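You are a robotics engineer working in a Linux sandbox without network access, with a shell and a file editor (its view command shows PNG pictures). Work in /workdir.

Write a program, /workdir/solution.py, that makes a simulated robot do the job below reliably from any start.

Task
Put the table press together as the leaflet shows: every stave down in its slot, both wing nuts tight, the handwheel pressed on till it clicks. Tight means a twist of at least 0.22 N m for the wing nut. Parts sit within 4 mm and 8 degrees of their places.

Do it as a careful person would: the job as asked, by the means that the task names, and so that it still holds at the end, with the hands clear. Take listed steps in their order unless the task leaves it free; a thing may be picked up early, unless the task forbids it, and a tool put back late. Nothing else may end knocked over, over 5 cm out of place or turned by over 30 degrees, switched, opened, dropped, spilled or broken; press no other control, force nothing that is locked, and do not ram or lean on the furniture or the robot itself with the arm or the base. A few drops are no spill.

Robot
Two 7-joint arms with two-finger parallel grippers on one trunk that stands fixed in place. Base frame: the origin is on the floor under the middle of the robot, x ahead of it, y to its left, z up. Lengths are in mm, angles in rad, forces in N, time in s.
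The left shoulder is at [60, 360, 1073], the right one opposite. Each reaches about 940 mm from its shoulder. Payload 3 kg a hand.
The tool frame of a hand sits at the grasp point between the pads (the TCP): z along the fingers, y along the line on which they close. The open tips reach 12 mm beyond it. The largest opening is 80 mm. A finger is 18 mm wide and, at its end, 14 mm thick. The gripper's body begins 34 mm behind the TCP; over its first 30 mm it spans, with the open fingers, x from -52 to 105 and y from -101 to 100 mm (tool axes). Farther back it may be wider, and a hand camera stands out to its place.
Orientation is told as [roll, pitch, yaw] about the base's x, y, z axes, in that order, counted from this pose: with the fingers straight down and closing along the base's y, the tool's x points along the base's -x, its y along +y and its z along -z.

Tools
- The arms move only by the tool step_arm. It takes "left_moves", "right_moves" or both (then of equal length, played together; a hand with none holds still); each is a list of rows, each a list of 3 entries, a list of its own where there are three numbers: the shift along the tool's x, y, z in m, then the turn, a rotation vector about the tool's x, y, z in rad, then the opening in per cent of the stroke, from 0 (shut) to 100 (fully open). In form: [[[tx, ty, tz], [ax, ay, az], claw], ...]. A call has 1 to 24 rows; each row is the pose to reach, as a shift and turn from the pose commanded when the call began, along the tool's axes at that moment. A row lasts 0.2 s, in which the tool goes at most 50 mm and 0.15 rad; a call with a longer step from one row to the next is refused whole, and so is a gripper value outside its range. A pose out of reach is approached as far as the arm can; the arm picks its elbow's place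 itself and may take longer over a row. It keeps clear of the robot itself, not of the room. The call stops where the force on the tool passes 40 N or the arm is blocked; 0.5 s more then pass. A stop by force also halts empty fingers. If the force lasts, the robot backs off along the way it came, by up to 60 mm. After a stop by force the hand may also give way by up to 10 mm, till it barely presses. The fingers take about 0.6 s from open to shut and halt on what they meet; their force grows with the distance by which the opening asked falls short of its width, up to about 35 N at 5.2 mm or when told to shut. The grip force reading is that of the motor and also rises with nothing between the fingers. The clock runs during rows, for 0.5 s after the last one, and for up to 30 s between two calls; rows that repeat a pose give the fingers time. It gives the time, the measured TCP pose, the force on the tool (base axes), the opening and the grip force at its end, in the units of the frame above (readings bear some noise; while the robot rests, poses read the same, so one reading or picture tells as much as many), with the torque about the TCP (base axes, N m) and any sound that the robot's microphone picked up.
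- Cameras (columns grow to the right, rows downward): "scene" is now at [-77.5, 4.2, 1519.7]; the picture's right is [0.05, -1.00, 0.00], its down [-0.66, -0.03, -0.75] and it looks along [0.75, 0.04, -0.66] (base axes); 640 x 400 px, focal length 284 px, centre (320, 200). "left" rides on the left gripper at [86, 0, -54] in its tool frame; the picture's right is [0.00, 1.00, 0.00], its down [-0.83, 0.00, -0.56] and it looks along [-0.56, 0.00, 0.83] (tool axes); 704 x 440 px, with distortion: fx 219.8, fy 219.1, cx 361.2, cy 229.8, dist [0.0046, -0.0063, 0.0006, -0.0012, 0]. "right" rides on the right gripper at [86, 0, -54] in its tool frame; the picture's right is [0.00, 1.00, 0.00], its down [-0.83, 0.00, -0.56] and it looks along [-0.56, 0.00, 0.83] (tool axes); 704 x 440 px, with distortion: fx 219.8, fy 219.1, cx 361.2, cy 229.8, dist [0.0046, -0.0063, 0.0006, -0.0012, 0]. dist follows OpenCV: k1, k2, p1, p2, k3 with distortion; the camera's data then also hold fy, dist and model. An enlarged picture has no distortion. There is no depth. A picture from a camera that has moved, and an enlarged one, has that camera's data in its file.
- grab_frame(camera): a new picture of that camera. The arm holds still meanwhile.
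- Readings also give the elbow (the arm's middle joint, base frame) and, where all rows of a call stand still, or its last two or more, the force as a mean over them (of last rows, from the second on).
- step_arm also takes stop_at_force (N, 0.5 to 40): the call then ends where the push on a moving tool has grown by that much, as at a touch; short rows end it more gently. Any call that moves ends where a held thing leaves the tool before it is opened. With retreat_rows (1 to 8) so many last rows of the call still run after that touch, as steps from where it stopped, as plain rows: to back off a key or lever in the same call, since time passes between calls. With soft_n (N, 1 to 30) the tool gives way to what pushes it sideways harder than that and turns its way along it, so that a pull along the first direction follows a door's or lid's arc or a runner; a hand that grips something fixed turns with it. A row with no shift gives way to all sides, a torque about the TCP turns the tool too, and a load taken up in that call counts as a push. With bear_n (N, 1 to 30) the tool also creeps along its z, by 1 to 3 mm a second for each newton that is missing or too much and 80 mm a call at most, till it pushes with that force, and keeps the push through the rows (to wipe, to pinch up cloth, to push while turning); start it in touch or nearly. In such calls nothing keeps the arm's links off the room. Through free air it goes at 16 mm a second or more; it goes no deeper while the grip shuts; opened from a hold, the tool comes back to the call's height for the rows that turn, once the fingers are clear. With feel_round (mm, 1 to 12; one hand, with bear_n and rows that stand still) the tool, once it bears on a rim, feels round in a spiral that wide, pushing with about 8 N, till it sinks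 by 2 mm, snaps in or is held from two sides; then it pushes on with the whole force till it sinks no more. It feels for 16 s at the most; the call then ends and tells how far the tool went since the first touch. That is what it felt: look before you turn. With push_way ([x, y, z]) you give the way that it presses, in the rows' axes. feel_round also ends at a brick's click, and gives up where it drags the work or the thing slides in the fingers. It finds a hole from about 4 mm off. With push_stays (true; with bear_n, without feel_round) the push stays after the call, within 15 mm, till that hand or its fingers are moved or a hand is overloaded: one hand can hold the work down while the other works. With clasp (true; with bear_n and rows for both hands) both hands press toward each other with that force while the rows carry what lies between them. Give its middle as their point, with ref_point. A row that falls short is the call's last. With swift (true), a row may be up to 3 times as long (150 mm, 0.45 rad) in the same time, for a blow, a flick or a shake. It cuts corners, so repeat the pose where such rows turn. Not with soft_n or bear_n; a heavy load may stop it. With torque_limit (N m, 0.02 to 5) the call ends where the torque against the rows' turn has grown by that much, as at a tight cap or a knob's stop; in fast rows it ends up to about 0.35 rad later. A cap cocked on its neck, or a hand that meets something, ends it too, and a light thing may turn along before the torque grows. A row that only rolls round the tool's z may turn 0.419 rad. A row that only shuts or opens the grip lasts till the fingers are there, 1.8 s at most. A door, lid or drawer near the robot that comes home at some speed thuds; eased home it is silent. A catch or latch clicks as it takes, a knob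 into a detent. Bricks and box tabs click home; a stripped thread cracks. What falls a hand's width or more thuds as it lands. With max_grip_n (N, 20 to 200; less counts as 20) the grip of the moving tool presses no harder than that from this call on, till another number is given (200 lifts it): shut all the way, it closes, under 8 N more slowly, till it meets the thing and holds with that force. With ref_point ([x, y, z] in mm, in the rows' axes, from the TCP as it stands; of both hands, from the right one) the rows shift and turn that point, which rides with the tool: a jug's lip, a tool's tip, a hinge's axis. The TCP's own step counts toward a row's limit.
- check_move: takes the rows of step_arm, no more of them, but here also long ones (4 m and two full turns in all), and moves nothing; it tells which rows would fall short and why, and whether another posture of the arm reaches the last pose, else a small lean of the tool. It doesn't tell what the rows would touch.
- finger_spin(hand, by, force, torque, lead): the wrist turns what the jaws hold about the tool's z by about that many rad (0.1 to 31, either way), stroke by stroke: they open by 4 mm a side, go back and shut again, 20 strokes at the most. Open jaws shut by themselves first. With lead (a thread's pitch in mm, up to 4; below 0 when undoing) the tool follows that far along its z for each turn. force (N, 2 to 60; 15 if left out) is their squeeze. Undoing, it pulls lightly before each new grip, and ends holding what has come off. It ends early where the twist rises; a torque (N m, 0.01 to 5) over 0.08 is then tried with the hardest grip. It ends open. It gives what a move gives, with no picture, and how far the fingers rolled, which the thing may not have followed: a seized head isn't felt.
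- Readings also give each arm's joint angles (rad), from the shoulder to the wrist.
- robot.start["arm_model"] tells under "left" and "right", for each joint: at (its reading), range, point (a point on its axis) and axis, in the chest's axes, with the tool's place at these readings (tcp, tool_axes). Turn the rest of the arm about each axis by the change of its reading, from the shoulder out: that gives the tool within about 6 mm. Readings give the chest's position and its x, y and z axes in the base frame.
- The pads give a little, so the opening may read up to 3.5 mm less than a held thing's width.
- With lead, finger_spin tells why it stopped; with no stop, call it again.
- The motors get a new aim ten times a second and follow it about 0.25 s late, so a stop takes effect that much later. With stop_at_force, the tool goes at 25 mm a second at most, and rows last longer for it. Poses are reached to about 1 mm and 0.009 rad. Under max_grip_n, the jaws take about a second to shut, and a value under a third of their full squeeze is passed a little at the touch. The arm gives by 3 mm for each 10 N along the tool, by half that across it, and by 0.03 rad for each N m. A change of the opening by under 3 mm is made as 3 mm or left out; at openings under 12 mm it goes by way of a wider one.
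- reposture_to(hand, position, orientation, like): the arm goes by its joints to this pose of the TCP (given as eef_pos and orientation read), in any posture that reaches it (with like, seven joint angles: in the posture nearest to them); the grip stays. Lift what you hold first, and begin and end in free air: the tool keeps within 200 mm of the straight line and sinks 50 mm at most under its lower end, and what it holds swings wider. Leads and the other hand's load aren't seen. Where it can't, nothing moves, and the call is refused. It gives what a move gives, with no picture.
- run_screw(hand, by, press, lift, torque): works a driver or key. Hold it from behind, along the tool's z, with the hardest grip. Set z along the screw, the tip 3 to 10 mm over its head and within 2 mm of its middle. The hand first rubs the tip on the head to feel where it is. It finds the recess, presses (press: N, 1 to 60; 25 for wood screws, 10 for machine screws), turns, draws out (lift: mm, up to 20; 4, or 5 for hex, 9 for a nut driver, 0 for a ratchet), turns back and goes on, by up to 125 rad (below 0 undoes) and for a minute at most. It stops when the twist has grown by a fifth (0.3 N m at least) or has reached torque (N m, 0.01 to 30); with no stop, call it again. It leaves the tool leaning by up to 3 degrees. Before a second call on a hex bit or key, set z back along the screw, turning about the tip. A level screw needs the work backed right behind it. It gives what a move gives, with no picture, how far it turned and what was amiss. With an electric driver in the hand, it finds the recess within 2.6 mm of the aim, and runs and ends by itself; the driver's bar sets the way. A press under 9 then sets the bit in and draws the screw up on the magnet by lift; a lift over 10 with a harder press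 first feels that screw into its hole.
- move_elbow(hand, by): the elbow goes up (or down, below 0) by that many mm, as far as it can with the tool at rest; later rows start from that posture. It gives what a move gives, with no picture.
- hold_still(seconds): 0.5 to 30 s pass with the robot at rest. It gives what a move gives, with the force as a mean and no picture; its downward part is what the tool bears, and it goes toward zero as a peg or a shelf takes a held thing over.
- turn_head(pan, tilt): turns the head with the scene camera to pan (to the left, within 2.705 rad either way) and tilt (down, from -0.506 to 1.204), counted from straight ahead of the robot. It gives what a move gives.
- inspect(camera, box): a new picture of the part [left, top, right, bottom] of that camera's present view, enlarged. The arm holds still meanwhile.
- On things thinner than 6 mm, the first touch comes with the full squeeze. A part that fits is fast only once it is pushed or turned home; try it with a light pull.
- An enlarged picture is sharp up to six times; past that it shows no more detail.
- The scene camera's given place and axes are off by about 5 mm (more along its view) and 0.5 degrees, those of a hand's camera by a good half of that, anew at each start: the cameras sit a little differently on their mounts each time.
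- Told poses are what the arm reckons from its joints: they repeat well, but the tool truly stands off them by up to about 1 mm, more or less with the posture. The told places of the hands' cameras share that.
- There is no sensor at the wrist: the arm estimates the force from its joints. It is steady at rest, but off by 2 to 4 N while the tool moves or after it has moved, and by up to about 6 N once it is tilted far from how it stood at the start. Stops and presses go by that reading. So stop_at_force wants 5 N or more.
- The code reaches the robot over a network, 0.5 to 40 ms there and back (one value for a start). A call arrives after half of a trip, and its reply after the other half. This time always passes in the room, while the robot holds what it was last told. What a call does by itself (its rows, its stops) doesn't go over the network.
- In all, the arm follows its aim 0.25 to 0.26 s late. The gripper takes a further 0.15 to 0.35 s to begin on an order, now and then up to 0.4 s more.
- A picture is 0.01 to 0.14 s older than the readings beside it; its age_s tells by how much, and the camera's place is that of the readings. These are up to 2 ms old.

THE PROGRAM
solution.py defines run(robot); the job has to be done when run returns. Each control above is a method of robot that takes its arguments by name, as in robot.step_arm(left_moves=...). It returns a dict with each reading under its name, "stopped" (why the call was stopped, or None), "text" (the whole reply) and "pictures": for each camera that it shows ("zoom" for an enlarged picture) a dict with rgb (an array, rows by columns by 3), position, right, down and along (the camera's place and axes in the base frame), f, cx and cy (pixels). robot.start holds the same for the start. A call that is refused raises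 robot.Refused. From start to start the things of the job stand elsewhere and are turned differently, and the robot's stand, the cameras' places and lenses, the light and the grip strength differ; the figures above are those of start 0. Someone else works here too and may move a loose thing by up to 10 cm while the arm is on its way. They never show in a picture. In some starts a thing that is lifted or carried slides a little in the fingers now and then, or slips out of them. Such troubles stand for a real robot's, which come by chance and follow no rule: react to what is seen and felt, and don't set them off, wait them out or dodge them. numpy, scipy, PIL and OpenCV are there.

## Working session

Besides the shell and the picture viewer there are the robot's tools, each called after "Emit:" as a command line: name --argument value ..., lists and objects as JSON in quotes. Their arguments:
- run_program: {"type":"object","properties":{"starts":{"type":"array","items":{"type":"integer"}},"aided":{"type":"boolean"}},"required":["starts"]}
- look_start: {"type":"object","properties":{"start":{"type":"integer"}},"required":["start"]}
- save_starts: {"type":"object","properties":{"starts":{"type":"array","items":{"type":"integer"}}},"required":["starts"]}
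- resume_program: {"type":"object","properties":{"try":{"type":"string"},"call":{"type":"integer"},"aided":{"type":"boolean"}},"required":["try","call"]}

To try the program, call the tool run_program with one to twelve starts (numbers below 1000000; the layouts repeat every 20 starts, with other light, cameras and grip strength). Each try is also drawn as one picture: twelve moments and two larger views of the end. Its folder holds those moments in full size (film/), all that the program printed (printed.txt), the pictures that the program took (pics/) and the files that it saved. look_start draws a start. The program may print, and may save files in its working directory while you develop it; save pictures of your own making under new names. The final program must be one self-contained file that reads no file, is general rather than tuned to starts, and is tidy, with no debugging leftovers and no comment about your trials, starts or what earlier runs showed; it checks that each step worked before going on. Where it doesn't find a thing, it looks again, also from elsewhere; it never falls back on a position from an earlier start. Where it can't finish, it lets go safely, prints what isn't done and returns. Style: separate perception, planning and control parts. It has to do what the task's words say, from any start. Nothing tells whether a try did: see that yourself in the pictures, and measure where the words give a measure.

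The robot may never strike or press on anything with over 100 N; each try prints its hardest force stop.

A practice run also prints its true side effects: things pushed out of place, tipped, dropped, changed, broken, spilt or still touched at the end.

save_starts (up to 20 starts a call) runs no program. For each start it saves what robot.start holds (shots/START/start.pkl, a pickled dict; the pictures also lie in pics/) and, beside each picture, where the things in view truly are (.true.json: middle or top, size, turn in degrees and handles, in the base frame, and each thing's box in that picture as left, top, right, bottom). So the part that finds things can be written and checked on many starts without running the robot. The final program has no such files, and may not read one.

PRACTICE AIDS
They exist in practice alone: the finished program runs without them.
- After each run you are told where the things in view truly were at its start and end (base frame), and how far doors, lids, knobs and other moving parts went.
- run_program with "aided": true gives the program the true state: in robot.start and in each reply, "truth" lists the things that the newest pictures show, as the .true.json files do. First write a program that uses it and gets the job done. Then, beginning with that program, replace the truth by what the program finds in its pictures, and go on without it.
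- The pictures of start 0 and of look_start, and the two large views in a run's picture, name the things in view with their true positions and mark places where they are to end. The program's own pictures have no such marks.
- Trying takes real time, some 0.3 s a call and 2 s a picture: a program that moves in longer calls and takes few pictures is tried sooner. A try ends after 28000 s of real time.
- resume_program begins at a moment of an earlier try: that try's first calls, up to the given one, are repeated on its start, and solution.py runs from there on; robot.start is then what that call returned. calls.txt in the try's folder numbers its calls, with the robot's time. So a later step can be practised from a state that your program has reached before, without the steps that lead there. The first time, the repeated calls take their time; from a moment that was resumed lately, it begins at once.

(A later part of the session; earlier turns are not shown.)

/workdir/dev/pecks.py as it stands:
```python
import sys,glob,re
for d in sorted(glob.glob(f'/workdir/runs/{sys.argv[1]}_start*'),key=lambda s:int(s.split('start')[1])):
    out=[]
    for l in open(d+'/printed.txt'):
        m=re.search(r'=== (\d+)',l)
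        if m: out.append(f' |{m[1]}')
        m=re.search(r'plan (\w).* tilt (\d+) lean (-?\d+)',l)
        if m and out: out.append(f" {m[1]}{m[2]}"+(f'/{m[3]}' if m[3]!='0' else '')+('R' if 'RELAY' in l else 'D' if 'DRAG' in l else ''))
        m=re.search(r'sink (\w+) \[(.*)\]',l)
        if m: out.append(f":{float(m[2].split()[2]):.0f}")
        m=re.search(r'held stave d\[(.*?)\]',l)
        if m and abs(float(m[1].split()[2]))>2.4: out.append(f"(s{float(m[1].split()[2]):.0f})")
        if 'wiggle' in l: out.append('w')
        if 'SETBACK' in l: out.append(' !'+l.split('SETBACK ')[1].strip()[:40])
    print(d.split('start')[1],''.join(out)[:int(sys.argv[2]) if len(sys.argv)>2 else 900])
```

View /workdir/shots/17/pics/000_scene.png

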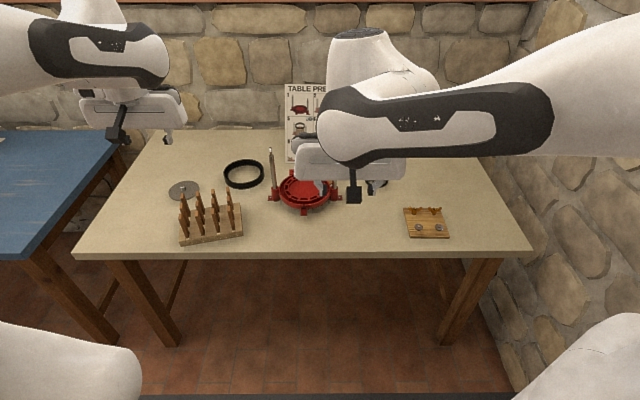

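Emit:
run_program --starts '[0,13,14,15,16,17,18,19]' --aided true

```text
start 0: the program ran to its end; ended at 966 s after 664 calls; force stops 0; side effects: none; picture: runs/029_start0/film.png
truly, at the start (base frame, mm): strainer plate middle [911.0, 445.0, 754.0], turned 148.0 degrees; hoop middle [866.0, 246.0, 755.0], turned 92.0 degrees; press head middle [886.0, -135.0, 797.0], turned -103.0 degrees; stave middle [628.0, 414.0, 798.0], turned -85.0 degrees; stave middle [632.0, 368.0, 798.0], turned -85.0 degrees; stave middle [637.0, 322.0, 798.0], turned -85.0 degrees; stave middle [641.0, 276.0, 798.0], turned -85.0 degrees; stave middle [674.0, 418.0, 798.0], turned -85.0 degrees; stave middle [678.0, 372.0, 798.0], turned -85.0 degrees; stave middle [682.0, 326.0, 798.0], turned -85.0 degrees; stave middle [687.0, 281.0, 798.0], turned -85.0 degrees; stave middle [719.0, 422.0, 798.0], turned -85.0 degrees; stave middle [724.0, 377.0, 798.0], turned -85.0 degrees; stave middle [728.0, 331.0, 798.0], turned -85.0 degrees; stave middle [733.0, 285.0, 798.0], turned -85.0 degrees; washer middle [644.0, -273.0, 762.0], turned -77.0 degrees
truly, at the end (base frame, mm): strainer plate middle [790.0, 50.0, 797.0], turned 163.0 degrees; hoop middle [790.0, 51.0, 876.0], turned 63.0 degrees; press head middle [790.0, 51.0, 955.0], turned -90.0 degrees; stave middle [728.0, 50.0, 825.0], turned -180.0 degrees; stave middle [790.0, 113.0, 825.0], turned -90.0 degrees; stave middle [790.0, -13.0, 825.0], turned -90.0 degrees; stave middle [844.0, 19.0, 825.0], turned 150.0 degrees; stave middle [736.0, 19.0, 825.0], turned -150.0 degrees; stave middle [736.0, 81.0, 825.0], turned -30.0 degrees; stave middle [821.0, -4.0, 825.0], turned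 -60.0 degrees; stave middle [844.0, 81.0, 825.0], turned -149.0 degrees; stave middle [759.0, -4.0, 825.0], turned 60.0 degrees; stave middle [759.0, 105.0, 825.0], turned 120.0 degrees; stave middle [822.0, 104.0, 825.0], turned -120.0 degrees; stave middle [853.0, 50.0, 825.0], turned 180.0 degrees; washer middle [790.0, 152.0, 942.0], turned -135.0 degrees
1  0.5]r[-0.  -0.1  0. ] s=0.92 n=132
[630]   shut w= 25.3 F [-2.6  0.1  2.4]
[634] plan left handwheel at [618.   28.2] h26 tilt 10 lean 0 cost 8 1s
[636]   reposture left [-0.1 -0.6 -0.1  2.5 -0.1  1.2 -0.2] -> [-0.1  0.  -0.1  2.   0.   1.2 -0.1] 
[640]   see handwheel d[ 0.5 -0.1 -0.2]r[-0.1 -0.  14.5] s=0.91 n=139
[642]   see handwheel d[-0.1  0.   0. ]r[-0. -0. -0.] s=0.93 n=131
[644]   shut w= 25.6 F [-1.  -0.9  3.2]
[649]   held handwheel d[ 0.8  0.5 -0.3]r[ 0.3  0.3 -0.1] s=0.82 n=84 
[652]   held handwheel d[0.3 0.2 0.2]r[ 0.4 -0.1 -1.1] s=0.81 n=85 
[652]   see base d[ 0.1  0.1 -0. ]r[0. 0. 0.] s=0.69 n=56
[655]   sink True [ 1.3 -0.1  1.1]
[656]   sink True [ 1.7 -0.4 -1. ]
[657] STOP stopped in row 13 (left hand): the force on the tool changed by as muc snap F [-1.1  2.8  3.5] p [ 790.3   51.  1021.5] w 25.6
[657]   sink True [ 1.7  0.2 -2.3]
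[664] end clock=965.6 real=976
................................................................................................................................................................................................................................................................................................................................................................................................................................................................................................................................................................................................................................................................................................................................................................................................................................................................................................................................................................................................................................................................................................................................................................................................................................................................................................................................................................................................................................................................................................................................................................................................................................................................

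start 13: the program ran to its end; ended at 1014 s after 710 calls; force stops 0; side effects: none; picture: runs/029_start13/film.png
truly, at the start (base frame, mm): strainer plate middle [771.0, 420.0, 754.0], turned 23.0 degrees; hoop middle [898.0, 83.0, 755.0], turned -6.0 degrees; press head middle [944.0, -423.0, 797.0], turned 21.0 degrees; stave middle [626.0, 263.0, 798.0], turned -86.0 degrees; stave middle [630.0, 217.0, 798.0], turned -86.0 degrees; stave middle [633.0, 171.0, 798.0], turned -86.0 degrees; stave middle [637.0, 125.0, 798.0], turned -86.0 degrees; stave middle [672.0, 267.0, 798.0], turned -86.0 degrees; stave middle [675.0, 221.0, 798.0], turned -86.0 degrees; stave middle [679.0, 175.0, 798.0], turned -86.0 degrees; stave middle [683.0, 129.0, 798.0], turned -86.0 degrees; stave middle [718.0, 270.0, 798.0], turned -86.0 degrees; stave middle [721.0, 224.0, 798.0], turned -86.0 degrees; stave middle [725.0, 178.0, 798.0], turned -86.0 degrees; stave middle [728.0, 133.0, 798.0], turned -86.0 degrees; washer middle [657.0, -406.0, 762.0], turned -76.0 degrees
truly, at the end (base frame, mm): strainer plate middle [790.0, -50.0, 797.0], turned 11.0 degrees; hoop middle [789.0, -50.0, 876.0], turned 24.0 degrees; press head middle [790.0, -50.0, 955.0], turned 90.0 degrees; stave middle [728.0, -50.0, 825.0], turned 180.0 degrees; stave middle [790.0, -112.0, 825.0], turned -90.0 degrees; stave middle [821.0, 4.0, 825.0], turned -120.0 degrees; stave middle [844.0, -81.0, 825.0], turned 150.0 degrees; stave middle [736.0, -82.0, 825.0], turned -150.0 degrees; stave middle [759.0, -104.0, 825.0], turned -120.0 degrees; stave middle [790.0, 12.0, 825.0], turned -90.0 degrees; stave middle [844.0, -19.0, 825.0], turned 30.0 degrees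; stave middle [736.0, -19.0, 825.0], turned -30.0 degrees; stave middle [759.0, 4.0, 825.0], turned -60.0 degrees; stave middle [821.0, -104.0, 825.0], turned -60.0 degrees; stave middle [853.0, -50.0, 825.0], turned 0.0 degrees; washer middle [790.0, 51.0, 942.0], turned -45.0 degrees
 2.2 -0.6]r[0. 0. 0.] s=0.67 n=96
[683]   find handwheel [ 621.9 -295.3  740.1]r[ 0.  0. 19.] s=0.69 n=134
[683] plan right handwheel at [ 621.9 -295.3] h26 tilt 10 lean 0 cost 8 1s
[683]   reposture right [-0.2 -0.6 -0.1  2.5 -0.   1.2 -0.3] -> [-0.1  0.  -0.   2.   0.   1.2 -0.1] 
[687]   see handwheel d[ 1.7 -2.4 -0. ]r[-0.  -0.   1.1] s=0.91 n=138
[689]   see handwheel d[ 0.1 -0.3 -0. ]r[-0. -0. -0.] s=0.92 n=132
[691]   shut w= 25.2 F [ 0.3  0.4 -0.1]
[696]   held handwheel d[-0.1 -0.4  0.5]r[0.  0.3 1.3] s=0.92 n=86 
[699]   held handwheel d[-0.  -0.2 -0.2]r[-0.1 -0.1 -0.3] s=0.92 n=86 
[699]   see base d[ 0.1 -0.  -0. ]r[ 0.  0. -0.] s=0.25 n=21
[702]   sink True [ 0.6 -0.8  3.5]
[703] STOP stopped in row 13 (right hand): the force on the tool changed by as mu snap F [2.6 0.  0. ] p [ 790.1  -49.9 1023.5] w 25.2
[703]   sink True [ 1.5 -0.3  0.4]
[710] end clock=1013.6 real=1082
.............................................................................................................................................................................................................................................................................................................................................................................................................................................................................................................................................................................................................................................................................................................................................................................................................................................................................................................................................................................................................................................................................................................................................................................................................................................................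...................................................................................................................................................................................................................................................................................................................................................................................................

start 14: the program ran to its end; ended at 972 s after 678 calls; force stops 0; side effects: none; picture: runs/029_start14/film.png
truly, at the start (base frame, mm): strainer plate middle [727.0, 444.0, 754.0], turned 125.0 degrees; hoop middle [861.0, 224.0, 755.0], turned 89.0 degrees; press head middle [889.0, -207.0, 797.0], turned -75.0 degrees; stave middle [607.0, 323.0, 798.0], turned -88.0 degrees; stave middle [609.0, 278.0, 798.0], turned -88.0 degrees; stave middle [611.0, 232.0, 798.0], turned -88.0 degrees; stave middle [613.0, 186.0, 798.0], turned -88.0 degrees; stave middle [653.0, 325.0, 798.0], turned -88.0 degrees; stave middle [655.0, 279.0, 798.0], turned -88.0 degrees; stave middle [657.0, 233.0, 798.0], turned -88.0 degrees; stave middle [659.0, 187.0, 798.0], turned -88.0 degrees; stave middle [699.0, 327.0, 798.0], turned -88.0 degrees; stave middle [701.0, 281.0, 798.0], turned -88.0 degrees; stave middle [703.0, 235.0, 798.0], turned -88.0 degrees; stave middle [705.0, 189.0, 798.0], turned -88.0 degrees; washer middle [684.0, -289.0, 762.0], turned -87.0 degrees
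truly, at the end (base frame, mm): strainer plate middle [790.0, -1.0, 797.0], turned 110.0 degrees; hoop middle [790.0, 0.0, 876.0], turned 74.0 degrees; press head middle [790.0, 0.0, 955.0], turned -90.0 degrees; stave middle [727.0, 0.0, 825.0], turned -180.0 degrees; stave middle [790.0, 62.0, 825.0], turned -90.0 degrees; stave middle [790.0, -62.0, 825.0], turned -90.0 degrees; stave middle [821.0, 54.0, 825.0], turned -121.0 degrees; stave middle [736.0, -31.0, 825.0], turned -150.0 degrees; stave middle [736.0, 32.0, 825.0], turned -30.0 degrees; stave middle [821.0, -54.0, 825.0], turned -60.0 degrees; stave middle [844.0, 31.0, 825.0], turned 30.0 degrees; stave middle [759.0, -54.0, 825.0], turned 60.0 degrees; stave middle [759.0, 54.0, 825.0], turned 120.0 degrees; stave middle [844.0, -31.0, 825.0], turned 150.0 degrees; stave middle [852.0, 0.0, 825.0], turned -180.0 degrees; washer middle [791.0, 102.0, 942.0], turned -20.0 degrees
ng nut d[ 0.9  0.8 -2.8]r[ -0.5   0.2 -39.2] s=0.93 n=99
[648] === 19 the handwheel clock=931.5 real=1013
[648] plan right handwheel at [625.2 -90. ] h27 tilt 15 lean 0 cost 10 1s
[651]   see handwheel d[-0.3  2.1 -0.3]r[-0.  -0.   0.2] s=0.92 n=135
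[653]   see handwheel d[ 0.1  0.2 -0.1]r[ 0.  -0.   0.4] s=0.88 n=131
[655]   shut w= 25.1 F [0.9 0.2 0. ]
[660]   held handwheel d[-0.   0.5  0.1]r[ -0.1   0.6 -14.7] s=0.87 n=90 
[663]   held handwheel d[ 0.4  0.2 -0.3]r[ 0.1 -0.  -0. ] s=0.86 n=90 
[666]   held handwheel d[0.2 0.1 0.1]r[ 0.  -0.1  0. ] s=0.88 n=90 
[666]   see base d[-0.2  0.1 -0. ]r[-0. -0.  0.] s=0.31 n=9
[669]   sink True [0.2 1.5 1.9]
[670]   sink True [0.5 1.6 1.8]
[671] STOP stopped in row 17 (right hand): the force on the tool changed by as mu snap F [ 3.4  4.  -2.3] p [ 790.1    0.9 1022.1] w 25.1
[671]   sink True [ 0.3  2.  -2.2]
[678] end clock=971.8 real=1053
................................................................................................................................................................................................................................................................................................................................................................................................................................................................................................................................................................................................................................................................................................................................................................................................................................................................................................................................................................................................................................................................................................................................................................................................................................................................................................................................................................................................................................................................................................................................................................................................................................................................

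start 15: the program ran to its end; ended at 1070 s after 746 calls; force stops 0; side effects: none; picture: runs/029_start15/film.png
truly, at the start (base frame, mm): strainer plate middle [688.0, 507.0, 754.0], turned -101.0 degrees; hoop middle [884.0, 303.0, 755.0], turned -124.0 degrees; press head middle [898.0, -148.0, 797.0], turned -95.0 degrees; stave middle [618.0, 393.0, 798.0], turned -94.0 degrees; stave middle [615.0, 348.0, 798.0], turned -94.0 degrees; stave middle [611.0, 302.0, 798.0], turned -94.0 degrees; stave middle [608.0, 256.0, 798.0], turned -94.0 degrees; stave middle [664.0, 390.0, 798.0], turned -94.0 degrees; stave middle [661.0, 344.0, 798.0], turned -94.0 degrees; stave middle [657.0, 298.0, 798.0], turned -94.0 degrees; stave middle [654.0, 253.0, 798.0], turned -94.0 degrees; stave middle [710.0, 387.0, 798.0], turned -94.0 degrees; stave middle [706.0, 341.0, 798.0], turned -94.0 degrees; stave middle [703.0, 295.0, 798.0], turned -94.0 degrees; stave middle [700.0, 249.0, 798.0], turned -94.0 degrees; washer middle [641.0, -140.0, 762.0], turned -75.0 degrees
truly, at the end (base frame, mm): strainer plate middle [791.0, 100.0, 797.0], turned -101.0 degrees; hoop middle [789.0, 100.0, 876.0], turned -95.0 degrees; press head middle [789.0, 100.0, 955.0], turned -90.0 degrees; stave middle [728.0, 100.0, 825.0], turned -180.0 degrees; stave middle [790.0, 162.0, 825.0], turned -90.0 degrees; stave middle [790.0, 37.0, 825.0], turned -89.0 degrees; stave middle [821.0, 46.0, 825.0], turned -60.0 degrees; stave middle [736.0, 69.0, 825.0], turned -150.0 degrees; stave middle [759.0, 46.0, 825.0], turned -120.0 degrees; stave middle [821.0, 154.0, 825.0], turned -120.0 degrees; stave middle [844.0, 131.0, 825.0], turned -150.0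 degrees; stave middle [736.0, 131.0, 825.0], turned -30.0 degrees; stave middle [759.0, 154.0, 825.0], turned 120.0 degrees; stave middle [844.0, 69.0, 825.0], turned 150.0 degrees; stave middle [853.0, 100.0, 825.0], turned 180.0 degrees; washer middle [791.0, 201.0, 942.0], turned -45.0 degrees
 the handwheel clock=1028.2 real=1310
[714] plan left handwheel at [609.3  77.4] h26 tilt 5 lean 0 cost 8 1s
[716]   reposture left [-0.3 -0.6  0.   2.5  0.   1.2 -0.3] -> [-0.2  0.   0.   2.  -0.   1.2 -0.1] 
[720]   see handwheel d[ 1.7  0.  -0.1]r[-0.  -0.  -0.1] s=0.91 n=139
[722]   see handwheel d[-0.1 -0.2  0.8]r[-0.1 -0.  -0.1] s=0.93 n=131
[724]   shut w= 25.4 F [-0.4  1.8  0.6]
[729]   held handwheel d[0.6 0.6 0.4]r[ 0.1  0.  14.7] s=0.91 n=84 
[732]   held handwheel d[ 0.  -0.4  0.2]r[-0.4  0.2  0. ] s=0.88 n=84 
[735]   held handwheel d[ 0.1  0.2 -0.2]r[ 0.2  0.4 -0.1] s=0.86 n=84 
[735]   see base d[-0.1 -0.1 -0. ]r[ 0. -0.  0.] s=0.68 n=90
[738]   sink True [0.6 0.3 0.6]
[739] STOP stopped in row 11 (left hand): the force on the tool changed by as muc snap F [-1.6  1.6 -0.2] p [ 788.1  100.1 1021.6] w 25.4
[739]   sink True [ 0.3  0.1 -0.8]
[746] end clock=1070.1 real=1343
..................................................................................................................................................................................................................................................................................................................................................................................................................................................................................................................................................................................................................................................................................................................................................................................................................................................................................................................................................................................................................................................................................................................................................................................................................................................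..............................................................................................................................................................................................................................................................................................................................................................................................................

start 16: the program ran to its end; ended at 678 s after 376 calls; force stops 0; side effects: none; picture: runs/029_start16/film.png
truly, at the start (base frame, mm): strainer plate middle [869.0, 309.0, 754.0], turned -79.0 degrees; hoop middle [866.0, 71.0, 755.0], turned -65.0 degrees; press head middle [970.0, -444.0, 797.0], turned -137.0 degrees; stave middle [596.0, 184.0, 798.0], turned -88.0 degrees; stave middle [598.0, 138.0, 798.0], turned -88.0 degrees; stave middle [599.0, 92.0, 798.0], turned -88.0 degrees; stave middle [601.0, 46.0, 798.0], turned -88.0 degrees; stave middle [642.0, 186.0, 798.0], turned -88.0 degrees; stave middle [644.0, 140.0, 798.0], turned -88.0 degrees; stave middle [645.0, 94.0, 798.0], turned -88.0 degrees; stave middle [647.0, 48.0, 798.0], turned -88.0 degrees; stave middle [688.0, 187.0, 798.0], turned -88.0 degrees; stave middle [690.0, 141.0, 798.0], turned -88.0 degrees; stave middle [691.0, 95.0, 798.0], turned -88.0 degrees; stave middle [693.0, 49.0, 798.0], turned -88.0 degrees; washer middle [692.0, -439.0, 762.0], turned -63.0 degrees
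truly, at the end (base frame, mm): strainer plate middle [790.0, -100.0, 797.0], turned -7.0 degrees; hoop middle [866.0, 71.0, 755.0], turned -65.0 degrees; press head middle [970.0, -444.0, 797.0], turned -137.0 degrees; stave middle [596.0, 184.0, 798.0], turned -88.0 degrees; stave middle [598.0, 138.0, 798.0], turned -88.0 degrees; stave middle [599.0, 92.0, 798.0], turned -88.0 degrees; stave middle [821.0, -46.0, 825.0], turned -121.0 degrees; stave middle [642.0, 186.0, 798.0], turned -88.0 degrees; stave middle [644.0, 140.0, 798.0], turned -88.0 degrees; stave middle [672.0, -145.0, 744.0], turned -159.0 degrees; stave middle [844.0, -69.0, 825.0], turned -150.0 degrees; stave middle [688.0, 187.0, 798.0], turned -88.0 degrees; stave middle [690.0, 141.0, 798.0], turned -88.0 degrees; stave middle [844.0, -131.0, 825.0], turned 150.0 degrees; stave middle [853.0, -100.0, 825.0], turned 0.0 degrees; washer middle [692.0, -439.0, 762.0], turned -63.0 degrees
E-est [ 0.1 -1.1  1.1] {'yaw': -159.0, 'tilt': 90, 'foot_top_z': [740.0, 749.0]}
[376]   see board d[-2.3 -3.4  0.7]r[-0.1 -0.1  0.1] s=0.66 n=407
[376]   see hoop d[1.2 2.  0.3]r[-0.  0.  0.] s=0.66 n=110
[376]   see handwheel d[-0.3 -2.4  0.1]r[-0. -0. -0.] s=0.86 n=133
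[376]   see press head d[-5.7  1.4  1.2]r[-0.1 -0.1  0.5] s=0.63 n=167
[376] === 5 the stave at -60 degrees clock=677.8 real=1978
[376] plan None 5s
[376] SETBACK no arm can bring the stave to its place
Stopped, because no arm can bring the stave to its place.
Not done: the stave at -60 degrees, the stave at -90 degrees, the stave at 90 degrees, the stave at 120 degrees, the stave at -120 degrees, the stave at 150 degrees, the stave at -150 degrees, the stave at 180 degrees, the hoop, the press head, the left washer, the right washer, the left wing nut, the right wing nut, the handwheel
[376] end clock=677.8 real=1984
................................................................................................................................................................................................................................................................................................................................................................................................................................................................................................................................................................................................................................................................................................................................................................................................................................................................................................................................................................................................................................................................................................................................................................................................................................................................................................................................................................................................................................................................................................................................................................................................................................................................

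start 17: the program ran to its end; ended at 557 s after 403 calls; force stops 0; side effects: none; picture: runs/029_start17/film.png
truly, at the start (base frame, mm): strainer plate middle [829.0, 489.0, 754.0], turned -111.0 degrees; hoop middle [915.0, 284.0, 755.0], turned -94.0 degrees; press head middle [899.0, -8.0, 797.0], turned 93.0 degrees; stave middle [596.0, 404.0, 798.0], turned -77.0 degrees; stave middle [607.0, 359.0, 798.0], turned -77.0 degrees; stave middle [618.0, 314.0, 798.0], turned -77.0 degrees; stave middle [628.0, 269.0, 798.0], turned -77.0 degrees; stave middle [641.0, 414.0, 798.0], turned -77.0 degrees; stave middle [652.0, 370.0, 798.0], turned -77.0 degrees; stave middle [663.0, 325.0, 798.0], turned -77.0 degrees; stave middle [673.0, 280.0, 798.0], turned -77.0 degrees; stave middle [686.0, 425.0, 798.0], turned -77.0 degrees; stave middle [697.0, 380.0, 798.0], turned -77.0 degrees; stave middle [707.0, 335.0, 798.0], turned -77.0 degrees; stave middle [718.0, 291.0, 798.0], turned -77.0 degrees; washer middle [629.0, -313.0, 762.0], turned -91.0 degrees
truly, at the end (base frame, mm): strainer plate middle [791.0, 50.0, 797.0], turned -141.0 degrees; hoop middle [790.0, 51.0, 876.0], turned -95.0 degrees; press head middle [899.0, -8.0, 797.0], turned 93.0 degrees; stave middle [727.0, 50.0, 825.0], turned 180.0 degrees; stave middle [790.0, 112.0, 825.0], turned -90.0 degrees; stave middle [790.0, -13.0, 825.0], turned -90.0 degrees; stave middle [844.0, 19.0, 825.0], turned -30.0 degrees; stave middle [736.0, 18.0, 825.0], turned -150.0 degrees; stave middle [736.0, 82.0, 825.0], turned -30.0 degrees; stave middle [821.0, -4.0, 825.0], turned -59.0 degrees; stave middle [844.0, 81.0, 825.0], turned -150.0 degrees; stave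 middle [758.0, -4.0, 825.0], turned -120.0 degrees; stave middle [759.0, 104.0, 825.0], turned -60.0 degrees; stave middle [821.0, 104.0, 825.0], turned -120.0 degrees; stave middle [852.0, 50.0, 825.0], turned 179.0 degrees; washer middle [629.0, -313.0, 762.0], turned -91.0 degrees
]r[-0.  -0.1 -0.2] s=0.70 n=426
[400]   see handwheel d[ 0.3 -0.7  0.1]r[ 0.  -0.  -0.1] s=0.84 n=133
[400]   see press head d[0.6 0.2 0.1]r[-0.   0.   0.2] s=0.90 n=59
[400] === 14 the press head clock=548.4 real=713
[400] plan None 2s
[400] SETBACK no arm can bring the press head to its place
[403]   see rack d[ 0.3 -0.2  0.1]r[-0.  -0.2 -0.1] s=0.85 n=189
[403]   see board d[-1.6  0.8 -0.3]r[-0.  -0.1 -0.2] s=0.71 n=426
[403]   see handwheel d[ 0.3 -0.7  0.1]r[ 0.  -0.  -0.1] s=0.86 n=133
[403]   see press head d[0.6 0.2 0.1]r[-0.   0.   0.1] s=0.89 n=59
[403] === 14 the press head clock=548.4 real=720
[403] plan None 1s
[403] SETBACK no arm can bring the press head to its place
Stopped, because no arm can bring the press head to its place.
Not done: the press head, the left washer, the right washer, the left wing nut, the right wing nut, the handwheel
[403] end clock=548.4 real=721
...............................................................................................................................................................................................................................................................................................................................................................................................................................................................................................................................................................................................................................................................................................................................................................................................................................................................................................................................................................................................................................................................................................................................................................................................................................................................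.................................................................................................................................................................................................................................................................................................................................................................................................

start 18: the program ran to its end; ended at 1022 s after 711 calls; force stops 0; side effects: none; picture: runs/029_start18/film.png
truly, at the start (base frame, mm): strainer plate middle [784.0, 384.0, 754.0], turned -87.0 degrees; hoop middle [885.0, 118.0, 755.0], turned 76.0 degrees; press head middle [970.0, -453.0, 797.0], turned -1.0 degrees; stave middle [632.0, 229.0, 798.0], turned -81.0 degrees; stave middle [639.0, 184.0, 798.0], turned -81.0 degrees; stave middle [646.0, 138.0, 798.0], turned -81.0 degrees; stave middle [653.0, 93.0, 798.0], turned -81.0 degrees; stave middle [677.0, 236.0, 798.0], turned -81.0 degrees; stave middle [684.0, 190.0, 798.0], turned -81.0 degrees; stave middle [691.0, 145.0, 798.0], turned -81.0 degrees; stave middle [698.0, 99.0, 798.0], turned -81.0 degrees; stave middle [723.0, 243.0, 798.0], turned -81.0 degrees; stave middle [730.0, 197.0, 798.0], turned -81.0 degrees; stave middle [737.0, 152.0, 798.0], turned -81.0 degrees; stave middle [744.0, 106.0, 798.0], turned -81.0 degrees; washer middle [711.0, -315.0, 762.0], turned -119.0 degrees
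truly, at the end (base frame, mm): strainer plate middle [791.0, -100.0, 797.0], turned -87.0 degrees; hoop middle [790.0, -99.0, 876.0], turned 66.0 degrees; press head middle [790.0, -99.0, 955.0], turned 90.0 degrees; stave middle [736.0, -68.0, 825.0], turned -29.0 degrees; stave middle [790.0, -162.0, 825.0], turned -90.0 degrees; stave middle [821.0, -46.0, 825.0], turned -121.0 degrees; stave middle [844.0, -131.0, 825.0], turned 150.0 degrees; stave middle [728.0, -100.0, 825.0], turned -180.0 degrees; stave middle [758.0, -154.0, 825.0], turned -120.0 degrees; stave middle [821.0, -154.0, 825.0], turned -60.0 degrees; stave middle [844.0, -69.0, 825.0], turned -151.0 degrees; stave middle [736.0, -131.0, 825.0], turned 30.0 degrees; stave middle [758.0, -46.0, 825.0], turned -60.0 degrees; stave middle [790.0, -38.0, 825.0], turned -90.0 degrees; stave middle [853.0, -100.0, 825.0], turned 0.0 degrees; washer middle [790.0, 2.0, 942.0], turned -15.0 degrees
t_about 0.64 w=22.9
[679]   twist_about 0.84 w=21.5
[684]   see wing nut d[-0.7 -0.7 -3.5]r[ -0.2   0.  -27.4] s=0.92 n=96
[684] === 19 the handwheel clock=982.8 real=1026
[684] plan right handwheel at [ 626.  -193.8] h26 tilt 5 lean 0 cost 8 1s
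[687]   see handwheel d[-0.7  0.4  0.3]r[-0.  -0.  -0.6] s=0.92 n=140
[689]   see handwheel d[-0.   0.3  0.4]r[-0.  -0.1 -0. ] s=0.94 n=133
[691]   shut w= 25.5 F [ 3.   1.9 -0.8]
[696]   held handwheel d[ 0.4  0.7 -0.2]r[ 0.4  0.1 -0.3] s=0.89 n=84 
[699]   held handwheel d[ 0.   0.1 -0.1]r[0.  0.2 0.2] s=0.91 n=85 
[699]   see base d[-0.3 -0.6  0. ]r[ 0.  -0.  -0.1] s=0.55 n=71
[702]   sink True [0.6 0.1 1.6]
[703]   sink True [1.1 0.2 0.1]
[704] STOP stopped in row 15 (right hand): the force on the tool changed by as mu snap F [ 0.4 -1.1  0.9] p [ 790.6  -99.8 1021.3] w 25.5
[704]   sink True [ 0.9  0.3 -2.6]
[711] end clock=1021.9 real=1059
................................................................................................................................................................................................................................................................................................................................................................................................................................................................................................................................................................................................................................................................................................................................................................................................................................................................................................................................................................................................................................................................................................................................................................................................................................................................................................................................................................................................................................................................................................................................................................................................................................................................

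start 19: the program ran to its end; ended at 1302 s after 963 calls; force stops 0; side effects: none; picture: runs/029_start19/film.png
truly, at the start (base frame, mm): strainer plate middle [844.0, 335.0, 754.0], turned -179.0 degrees; hoop middle [842.0, 107.0, 755.0], turned -95.0 degrees; press head middle [859.0, -337.0, 797.0], turned 101.0 degrees; stave middle [626.0, 235.0, 798.0], turned -102.0 degrees; stave middle [616.0, 190.0, 798.0], turned -102.0 degrees; stave middle [606.0, 145.0, 798.0], turned -102.0 degrees; stave middle [597.0, 100.0, 798.0], turned -102.0 degrees; stave middle [671.0, 226.0, 798.0], turned -102.0 degrees; stave middle [661.0, 181.0, 798.0], turned -102.0 degrees; stave middle [651.0, 136.0, 798.0], turned -102.0 degrees; stave middle [642.0, 91.0, 798.0], turned -102.0 degrees; stave middle [716.0, 216.0, 798.0], turned -102.0 degrees; stave middle [706.0, 171.0, 798.0], turned -102.0 degrees; stave middle [696.0, 126.0, 798.0], turned -102.0 degrees; stave middle [687.0, 81.0, 798.0], turned -102.0 degrees; washer middle [635.0, -455.0, 762.0], turned -60.0 degrees
truly, at the end (base frame, mm): strainer plate middle [790.0, -101.0, 797.0], turned -104.0 degrees; hoop middle [792.0, -98.0, 877.0], turned -110.0 degrees; press head middle [789.0, -100.0, 955.0], turned 90.0 degrees; stave middle [736.0, -69.0, 825.0], turned -30.0 degrees; stave middle [790.0, -38.0, 825.0], turned -90.0 degrees; stave middle [790.0, -161.0, 825.0], turned -90.0 degrees; stave middle [821.0, -154.0, 825.0], turned -60.0 degrees; stave middle [728.0, -100.0, 825.0], turned -180.0 degrees; stave middle [759.0, -153.0, 825.0], turned -120.0 degrees; stave middle [821.0, -46.0, 825.0], turned -121.0 degrees; stave middle [844.0, -69.0, 825.0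], turned -150.0 degrees; stave middle [737.0, -130.0, 825.0], turned -150.0 degrees; stave middle [759.0, -46.0, 825.0], turned -60.0 degrees; stave middle [844.0, -131.0, 825.0], turned 150.0 degrees; stave middle [853.0, -100.0, 825.0], turned 0.0 degrees; washer middle [791.0, 2.0, 942.0], turned -30.0 degrees
e wing nut d[ 1.4  1.3 -2.8]r[ -0.1   0.1 -31.1] s=0.61 n=98
[928] === 19 the handwheel clock=1255.0 real=1530
[928] plan right handwheel at [ 663.8 -217.5] h26 tilt 5 lean 0 cost 8 0s
[931]   see handwheel d[0.5 0.6 0.6]r[-0.  -0.   0.1] s=0.94 n=138
[933]   see handwheel d[0.6 0.1 1.1]r[-0. -0.  0.] s=0.90 n=128
[935]   shut w= 25.4 F [ 1.1  0.4 -0.9]
[940]   held handwheel d[0.6 0.7 1.3]r[0.3 0.4 0.7] s=0.78 n=84 
[943]   held handwheel d[ 0.1  0.2 -0.1]r[ 0.2 -0.1  0. ] s=0.80 n=84 
[943]   see base d[-0.7 -0.5  0. ]r[ 0. -0. -0.] s=0.55 n=77
[946]   sink True [-1.1  0.7 12.6]
[950]   sink True [ 2.3 -0.2 14.6]
[954]   sink True [-1.4  0.8  2. ]
[955]   sink True [-1.1  0.8  1.9]
[956] STOP stopped in row 15 (right hand): the force on the tool changed by as mu snap F [ 3.4  2.  -1.2] p [ 790.3  -99.2 1022. ] w 25.4
[956]   sink True [-0.7  1.2  0.3]
[963] end clock=1302.3 real=1569
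................................................................................................................................................................................................................................................................................................................................................................................................................................................................................................................................................................................................................................................................................................................................................................................................................................................................................................................................................................................................................................................................................................................................................................................................................................................................................................................................................................................................................................................................................................................................................................................................................................................................
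```

```bash
cd /workdir && python3 dev/pecks.py 029 1100; W=200 dev/p 029_start16 | grep -n "SETBACK\|fallen\|plan\|STOP" | sed -n '6,22p'
```

```text
0  |0 l25R l5:1 |1 l10/12:-3 |2 l5/27:-1 |3 l0/21:-1 |4 l5:1 |5 l5/18:-3 |6 l60:0 |7 l60:2 |8 l5:-0 |9 l5:-0 |10 l0:0 |11 l0:0 |12 l0:-0 |13 l0:0 |14 r25:16w:0 |15 l35:1 |16 r10:9:10:0 |17 r35:2 |18 r5:3 |19 r5D l10:1:-1:-2
13  |0 l50:0 |1 r15/12(s-14):-2 |2 r5/24:5:6:0 |3 r5/27:-0 |4 r5/18:-1 |5 l10/27:0 |6 r60(s-3):-1 |7 l40/9:-4 |8 l5:0 |9 l20:-0 |10 l0(s-15):-0 |11 l10:0 |12 l5:1 |13 l20:0 |14 r40 r40:1 |15 r20:-2 |16 r5:0 |17 r15:2 |18 r0:2 |19 r10 !the handwheel slipped out of the fingers |19 r10 r10:4:0
14  |0 l10:0 |1 l15/15:-2 |2 r10/27:-0 |3 l0/27:-0 |4 r5/27:-0 |5 l5/27:4:4:-1 |6 r60(s5)(s-6):-2 |7 r60:0 |8 l5:-0 |9 l10:0 |10 l0:1 |11 l0:0 |12 l0:0 |13 l0:0 |14 r25:14w:1 |15 r25:10:11:9:10:11:-4 |16 r5:0 |17 r25:1 |18 r5:1 |19 r15:2:2:-2
15  |0 l0:-0 |1 l5/9:-5 |2 l5/27:-1 |3 l0/15:-2 |4 l5:-0 |5 l5/12:2 |6 l60(s-10):10w:10w:10w:9:9w:9w:9w:8 |7 l60(s-19)(s-4):0 |8 l0:1 |9 l20:0 |10 l0:1 |11 l0 l0:-0 |12 l0:-0 |13 l0 !the fingers met something beside the hoo |13 l0 l0:0 |14 r35 r35:2 |15 l0:-2 |16 r20:-0 |17 l10:0 |18 r10 !the wing nut slipped out of the fingers |18 r87R:-204 r10 r10:2 |19 l5:1:-1
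16  |0 l45:1 |1 r10/12:-4 |2 r0/18(s3)(s-3):-2 |3 r10/27:6:6:1 |4 r5/9:-6 |5 r5(s9)(s4) !the stave slipped out of the fingers |5 !no arm can bring the stave to its place |5 !no arm can bring the stave to its place |5 !no arm can bring the stave to its place |5 !no arm can bring the stave to its place |5 !no arm can bring the stave to its place
17  |0 l5:0 |1 l15/12:-3 |2 l5/27:-1 |3 l0/27:-0 |4 l5:0 |5 l5/18:-2 |6 l60(s3)(s-3):0 |7 l60:0 |8 l5:0 |9 l5:-0 |10 l0:0 |11 l0:1 |12 l0:0 |13 l0:-0 |14 !no arm can bring the press head to its p |14 !no arm can bring the press head to its p |14 !no arm can bring the press head to its p |14 !no arm can bring the press head to its p |14 !no arm can bring the press head to its p |14 !no arm can bring the press head to its p
18  |0 l50:0 |1 r15/9:-4 |2 r5/15:-2 |3 r10/27:5:4:-1 |4 r5/12:-4 |5 r5:0 |6 r60:-1 |7 r40/9:-5 |8 l15:1 |9 r20:1 |10 r15:21:22:4 |11 l20(s9)(s-24):1 |12 l15:0 |13 l10 !the hoop slipped out of the fingers |13 l10:0 |14 r10D r35:0 |15 r20:1 |16 r0:-2 |17 r10:1 |18 r0:1 |19 r5:2:0:-3
19  |0 l50:-1 |1 r10/9:-6 |2 r0/18:5:5:-1 |3 r10/27 !the stave slipped out of the fingers |3 r15/24 r15/24:4:4:-1 |4 r5/9:4:4:-4 |5 r5:-0 |6 r60:0 |7 r60(s-5):-4 |8 l15(s-3):-2 |9 r15:19:2 |10 r20(s-14):19:1 |11 l20:19:2 |12 l15:19:19:18:18:1 |13 l10 l10:-0 |14 r10:13w:12w:0 |15 r15:11:11:11:1 |16 r5:11:11:11:-1 |17 r10:4 !the wing nut doesn't get tight |17 |18 r0:5 |19 r5:13:15:2:2:0
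80:[178] plan right stave at [645.2  94.2] h94 tilt 5 lean 0 cost 14 1s
86:[195] STOP stopped in row 4 (right hand): the held thing left the tool; the comma  F [-0.9 -0.3 -0.7] p [ 816.6 -141.6  912. ] w 0.0
87:[195] SETBACK the stave slipped out of the fingers
95:[219]   fallen stave [ 797.  -130.4  804.6]r[  90.    34.  -150.5] s=0.35 n=231 views=4 353s TRUE-est [48.6 40.9 20.4] {'yaw': -121.0, 'tilt': 0, 'foot_top_z': [775.0, 875.0]}
99:[235]   fallen stave [652.3 -97.3 744.6]r[90.4  1.6 22.1] s=0.76 n=258 views=4 20s TRUE-est [ 0.9 -1.4 -0.3] {'yaw': -159.0, 'tilt': 90, 'foot_top_z': [740.0, 749.0]}
101:[248]   fallen stave [652.6 -97.9 744.9]r[91.1  1.1 22.7] s=0.73 n=257 views=4 12s TRUE-est [ 0.1 -0.9  0. ] {'yaw': -159.0, 'tilt': 90, 'foot_top_z': [740.0, 749.0]}
103:[248] plan None 6s
104:[248] SETBACK no arm can bring the stave to its place
108:[267]   fallen stave [654.  -97.1 742.4]r[90.   1.2 22.2] s=0.68 n=268 views=4 283s TRUE-est [-0.9 -1.6  1.6] {'yaw': -159.0, 'tilt': 90, 'foot_top_z': [740.0, 749.0]}
110:[280]   fallen stave [652.7 -97.  742.1]r[88.8  0.8 22. ] s=0.70 n=256 views=4 11s TRUE-est [ 0.6 -1.7  0.9] {'yaw': -159.0, 'tilt': 90, 'foot_top_z': [740.0, 749.0]}
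116:[280] plan None 6s
117:[280] SETBACK no arm can bring the stave to its place
121:[299]   fallen stave [654.5 -96.8 741. ]r[88.9  0.9 21.4] s=0.66 n=268 views=4 230s TRUE-est [-0.7 -1.7  2. ] {'yaw': -159.0, 'tilt': 90, 'foot_top_z': [740.0, 749.0]}
123:[312]   fallen stave [653.6 -96.8 742. ]r[89.   0.9 21.6] s=0.75 n=256 views=4 10s TRUE-est [-0.1 -1.8  1.1] {'yaw': -159.0, 'tilt': 90, 'foot_top_z': [740.0, 749.0]}
129:[312] plan None 5s
130:[312] SETBACK no arm can bring the stave to its place
134:[331]   fallen stave [653.6 -96.5 742.1]r[89.3  1.2 21.9] s=0.76 n=268 views=4 225s TRUE-est [-0.2 -2.1  1.3] {'yaw': -159.0, 'tilt': 90, 'foot_top_z': [740.0, 749.0]}
```

```bash
cd /workdir && W=190 dev/p 029_start19 | awk '/=== 17/,/=== 19/' | grep -v "twist_about\|reposture"; echo; W=190 dev/p 029_start15 | awk '/=== 18/,/=== 19/' | grep -v "twist_about\|reposture" | head -32
```

```text
[615] === 17 the left wing nut clock=842.3 real=1250
[615] plan right wing nut at [ 695.2 -419.5] h15 tilt 10 lean 0 cost 13 0s
[618]   see board d[0.7 1.3 0.6]r[ 0.  -0.  -0.2] s=0.89 n=275
[620]   see board d[-0.5 -0.7  0.7]r[0.  0.  0.2] s=0.90 n=260
[622]   shut w= 17.2 F [-0.8 -0.8  0.1]
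[627]   held wing nut d[-0.9 -0.1  0.7]r[ 0.2 -0.5  0.2] s=0.92 n=84 
[630]   held wing nut d[-0.4  0.  -0.1]r[ 0.   0.3 -0.1] s=0.89 n=85 
[630]   see base d[-0.8 -0.4  0.1]r[ 0. -0.  0.] s=0.37 n=112
[633]   sink True [-0.7 -0.2  4. ]
[634] STOP stopped in row 2 (right hand): it sank and bears again, or is held fro  F [ 0.5 -0.2 -0.8] p [788.7   1.  965. ] w 17.2
[640]   see wing nut d[ 1.3 -0.6  5.3]r[ 0.2  0.2 -0.8] s=0.85 n=111
[653]   see wing nut d[ 0.3  0.1 -0.1]r[-0.2 -0.1 54.2] s=0.94 n=96
[661]   see wing nut d[ 1.  -0.1 -0.5]r[ -0.4   0.1 -82.8] s=0.90 n=92
[687]   see wing nut d[1.2 0.5 0. ]r[ -0.1   0.  -68.7] s=0.89 n=97
[713]   see wing nut d[-0.6  0.4  1.1]r[ -0.3  -0.3 -68.1] s=0.87 n=100
[740]   see wing nut d[-0.9  0.4 -1. ]r[  0.   -0.2 -73.4] s=0.89 n=95
[748]   see wing nut d[-0.1 -0.1 -1.1]r[ -0.1   0.  -52.1] s=0.91 n=96
[774]   see wing nut d[ 0.5 -1.3  1.5]r[  0.1   0.3 -69.2] s=0.91 n=99
[801]   see wing nut d[ 1.3 -0.1 -1.7]r[  0.2   0.1 -70.9] s=0.86 n=97
[827]   see wing nut d[-0.   1.4  0. ]r[ -0.1  -0.2 -63.7] s=0.90 n=109
[827] SETBACK the wing nut doesn't get tight
[834]   see rack d[-1.6  2.5  0.4]r[ 0.1 -0.1 -0.3] s=0.72 n=187
[834]   see board d[-1.5 -3.7  0.7]r[-0.1 -0.1  0.2] s=0.71 n=183
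[834]   see handwheel d[-0.3 -1.4  0.2]r[-0.  -0.  -0.1] s=0.86 n=136
[834] === 17 the left wing nut clock=1088.1 real=1413
[845]   see wing nut d[-1.   0.1 -4.8]r[  0.2  -0.1 -48.7] s=0.90 n=88
[865]   see wing nut d[-0.5 -0.1 -5.8]r[ -0.1   0.1 -32.5] s=0.89 n=86
[865] === 18 the right wing nut clock=1142.8 real=1449
[865] plan right wing nut at [ 727.1 -473.6] h14 tilt 0 lean 0 cost 8 0s
[871]   see board d[ 1.1 -1.5  0.2]r[-0.1 -0.1  0.5] s=0.92 n=190
[873]   see board d[-1.7  0.6  0.4]r[-0.1 -0.  -0.2] s=0.90 n=170
[875]   shut w= 17.2 F [ 0.2  0.  -0.6]
[880]   held wing nut d[0.2 0.1 0.9]r[ 0.5 -0.2 -0.3] s=0.90 n=84 
[883]   held wing nut d[ 0.5 -0.2  0.1]r[ 0.1 -0.   0.3] s=0.92 n=83 
[883]   see base d[-0.2 -0.6 -0. ]r[ 0. -0. -0.] s=0.50 n=51
[886]   sink True [-0.3 -0.1  4.6]
[887] STOP stopped in row 2 (right hand): it sank and bears again, or is held fro  F [-1.3  0.7  0.2] p [ 790.  -201.7  964.7] w 17.2
[893]   see wing nut d[0.7 1.9 5.7]r[-0.2  0.2  0.3] s=0.91 n=110
[907]   see wing nut d[ 1.8  1.3 -5. ]r[ 0.   0.2 -0.5] s=0.91 n=91
[928]   see wing nut d[ 1.4  1.3 -2.8]r[ -0.1   0.1 -31.1] s=0.61 n=98
[928] === 19 the handwheel clock=1255.0 real=1530

[585] === 18 the right wing nut clock=802.6 real=919
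[585] plan right wing nut at [ 724.6 -184.9] h15 tilt 10 lean 0 cost 12 0s
[591]   see board d[ 0.6  0.8 -0.2]r[-0.1 -0.1 -0.1] s=0.89 n=188
[593]   see board d[-0.4  1.  -0.1]r[-0.1 -0.1  0.3] s=0.91 n=176
[595]   shut w= 17.2 F [-1.9 -0.7 -0.9]
[599] STOP stopped in row 5 (right hand): the held thing left the tool; the comma thud F [-1.3 -1.  -1.1] p [ 729.5 -167.6  995.4] w 0.0
[599] SETBACK the wing nut slipped out of the fingers
[607]   see rack d[-0.2  0.4 -0.1]r[-0.1  0.  -0.1] s=0.95 n=189
[607]   see board d[-1.4  0.3 -0.3]r[-0.   0.1  0.2] s=0.75 n=96
[607]   see handwheel d[ 2.6 -1.   0.2]r[ 0.  0. -0.] s=0.89 n=137
[620]   fallen wing nut [ 655.8 -203.6  751.8]r[ -2.6  -0.4 105. ] s=0.46 n=383 views=4 224s 
[633]   fallen wing nut [ 667.8 -194.8  765.8]r[122.1  -0.1  89.8] s=0.79 n=333 views=4 9s 
[633] === 18 the right wing nut clock=883.1 real=1199
[633] plan right wing nut at [ 667.8 -194.8] h11 tilt 87 lean 0 cost 48 RELAY [650.9 -27.5 744.3]r[36.   0.  60.1] 1s
[638]   see wing nut d[ 0.2 -0.8 -1.2]r[-0.   0.2 -0.1] s=0.83 n=109
[640]   see wing nut d[ 0.   0.3 -0.2]r[-0.  -0.1  0. ] s=0.87 n=110
[642]   shut w= 44.9 F [-2.6  0.2  0.1]
[647]   held wing nut d[-1.1 -1.9  2.8]r[-1.5  1.7  0. ] s=0.90 n=98 
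[650]   sink True [-138.8 -230.3 -204.5]
[653] plan right wing nut at [654.8 -29.7] h15 tilt 10 lean 0 cost 19 0s
[656]   see wing nut d[0.8 9.3 0.3]r[ 0.  -0.   0.2] s=0.92 n=99
[656] plan right wing nut at [647.1 -24.5] h15 tilt 10 lean 0 cost 18 0s
[659]   see wing nut d[-0.6 -0.   0.1]r[ 0.   0.  -0.1] s=0.92 n=108
[661]   see wing nut d[1.3 0.1 1.1]r[ 0.  -0.  -0.1] s=0.87 n=104
[663]   shut w= 17.2 F [-0.7 -0.7  0.4]
[668]   held wing nut d[ 0.2 -0.2  0.9]r[ 0.   0.1 -0.2] s=0.83 n=83 
[671]   held wing nut d[-0.1 -0.2  0. ]r[-0.1 -0.2  0.1] s=0.87 n=82 
[671]   see base d[ 0.6 -0.   0.2]r[-0.  0.  0.] s=0.54 n=31
[674]   sink True [ 0.8 -0.9  1.7]
[680]   see wing nut d[ 0.  -1.   6.1]r[ 0.2 -0.   0.4] s=0.84 n=109
[694]   see wing nut d[-0.2 -0.8 -1.2]r[ 0.3  0.1 -5.2] s=0.90 n=107
[714]   see wing nut d[-0.4 -0.5 -4.3]r[ -0.2   0.  -35.4] s=0.88 n=96
```

```bash
cd /workdir && sed -n '642,662p;742,748p' runs/029_start19/calls.txt | cut -c1-220; W=190 dev/p 029_start19 | awk '/=== 17/,/=== 18/' | grep "twist_about" | awk '{printf "%s%s ", $1, $3} END {print ""}'
```

```text
642 880.5 s step_arm
643 882.6 s step_arm
644 884.4 s reposture_to
645 884.5 s check_move
646 887.2 s step_arm
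647 889.3 s step_arm
648 897.0 s step_arm
649 904.7 s step_arm
650 905.8 s step_arm
651 905.8 s check_move
652 906.7 s step_arm
653 906.8 s inspect
654 908.6 s check_move
655 909.7 s step_arm
656 911.8 s step_arm
657 914.9 s step_arm
658 916.0 s step_arm
659 916.0 s check_move
660 917.0 s step_arm
661 917.0 s inspect
662 917.6 s check_move
742 996.8 s step_arm
743 998.9 s step_arm
744 1001.6 s step_arm
745 1002.7 s step_arm
746 1002.7 s check_move
747 1003.6 s step_arm
748 1003.6 s inspect
[664]0.36 [665]0.35 [666]0.50 [667]0.16 [668]0.36 [669]0.22 [670]0.27 [671]0.16 [672]0.27 [673]0.10 [674]0.36 [675]0.15 [676]0.11 [677]0.31 [678]0.36 [679]0.30 [680]0.33 [681]0.14 [682]0.22 [690]0.41 [691]0.20 [692]0.19 [693]0.08 [694]0.20 [695]0.29 [696]0.41 [697]0.30 [698]0.31 [699]0.35 [700]0.17 [701]0.33 [702]0.26 [703]0.19 [704]0.23 [705]0.12 [706]0.32 [707]0.12 [708]0.30 [717]0.39 [718]0.19 [719]0.08 [720]0.18 [721]0.16 [722]0.11 [723]0.33 [724]0.19 [725]0.14 [726]0.27 [727]0.30 [728]0.30 [729]0.22 [730]0.25 [731]0.22 [732]0.23 [733]0.44 [734]0.30 [735]0.11 [751]0.27 [752]0.27 [753]0.18 [754]0.07 [755]0.17 [756]0.09 [757]0.34 [758]0.14 [759]0.21 [760]0.19 [761]0.20 [762]0.25 [763]0.36 [764]0.15 [765]0.13 [766]0.23 [767]0.28 [768]0.25 [769]0.18 [778]0.49 [779]0.25 [780]0.17 [781]0.27 [782]0.18 [783]0.17 [784]0.22 [785]0.20 [786]0.33 [787]0.19 [788]0.27 [789]0.13 [790]0.34 [791]0.36 [792]0.22 [793]0.21 [794]0.20 [795]0.21 [796]0.33 [804]0.30 [805]0.35 [806]0.02 [807]0.18 [808]-0.02 [809]0.19 [810]0.20 [811]0.42 [812]0.20 [813]0.25 [814]0.21 [815]-0.01 [816]0.30 [817]0.29 [818]0.19 [819]0.22 [820]0.06 [821]0.14 [822]0.28 [848]0.44 [849]0.24 [850]0.16 [851]0.20 [852]0.35 [853]0.17 [854]0.30 [855]0.33 [856]0.27 [857]0.43 [858]0.40 [859]0.77 [860]1.09 
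```

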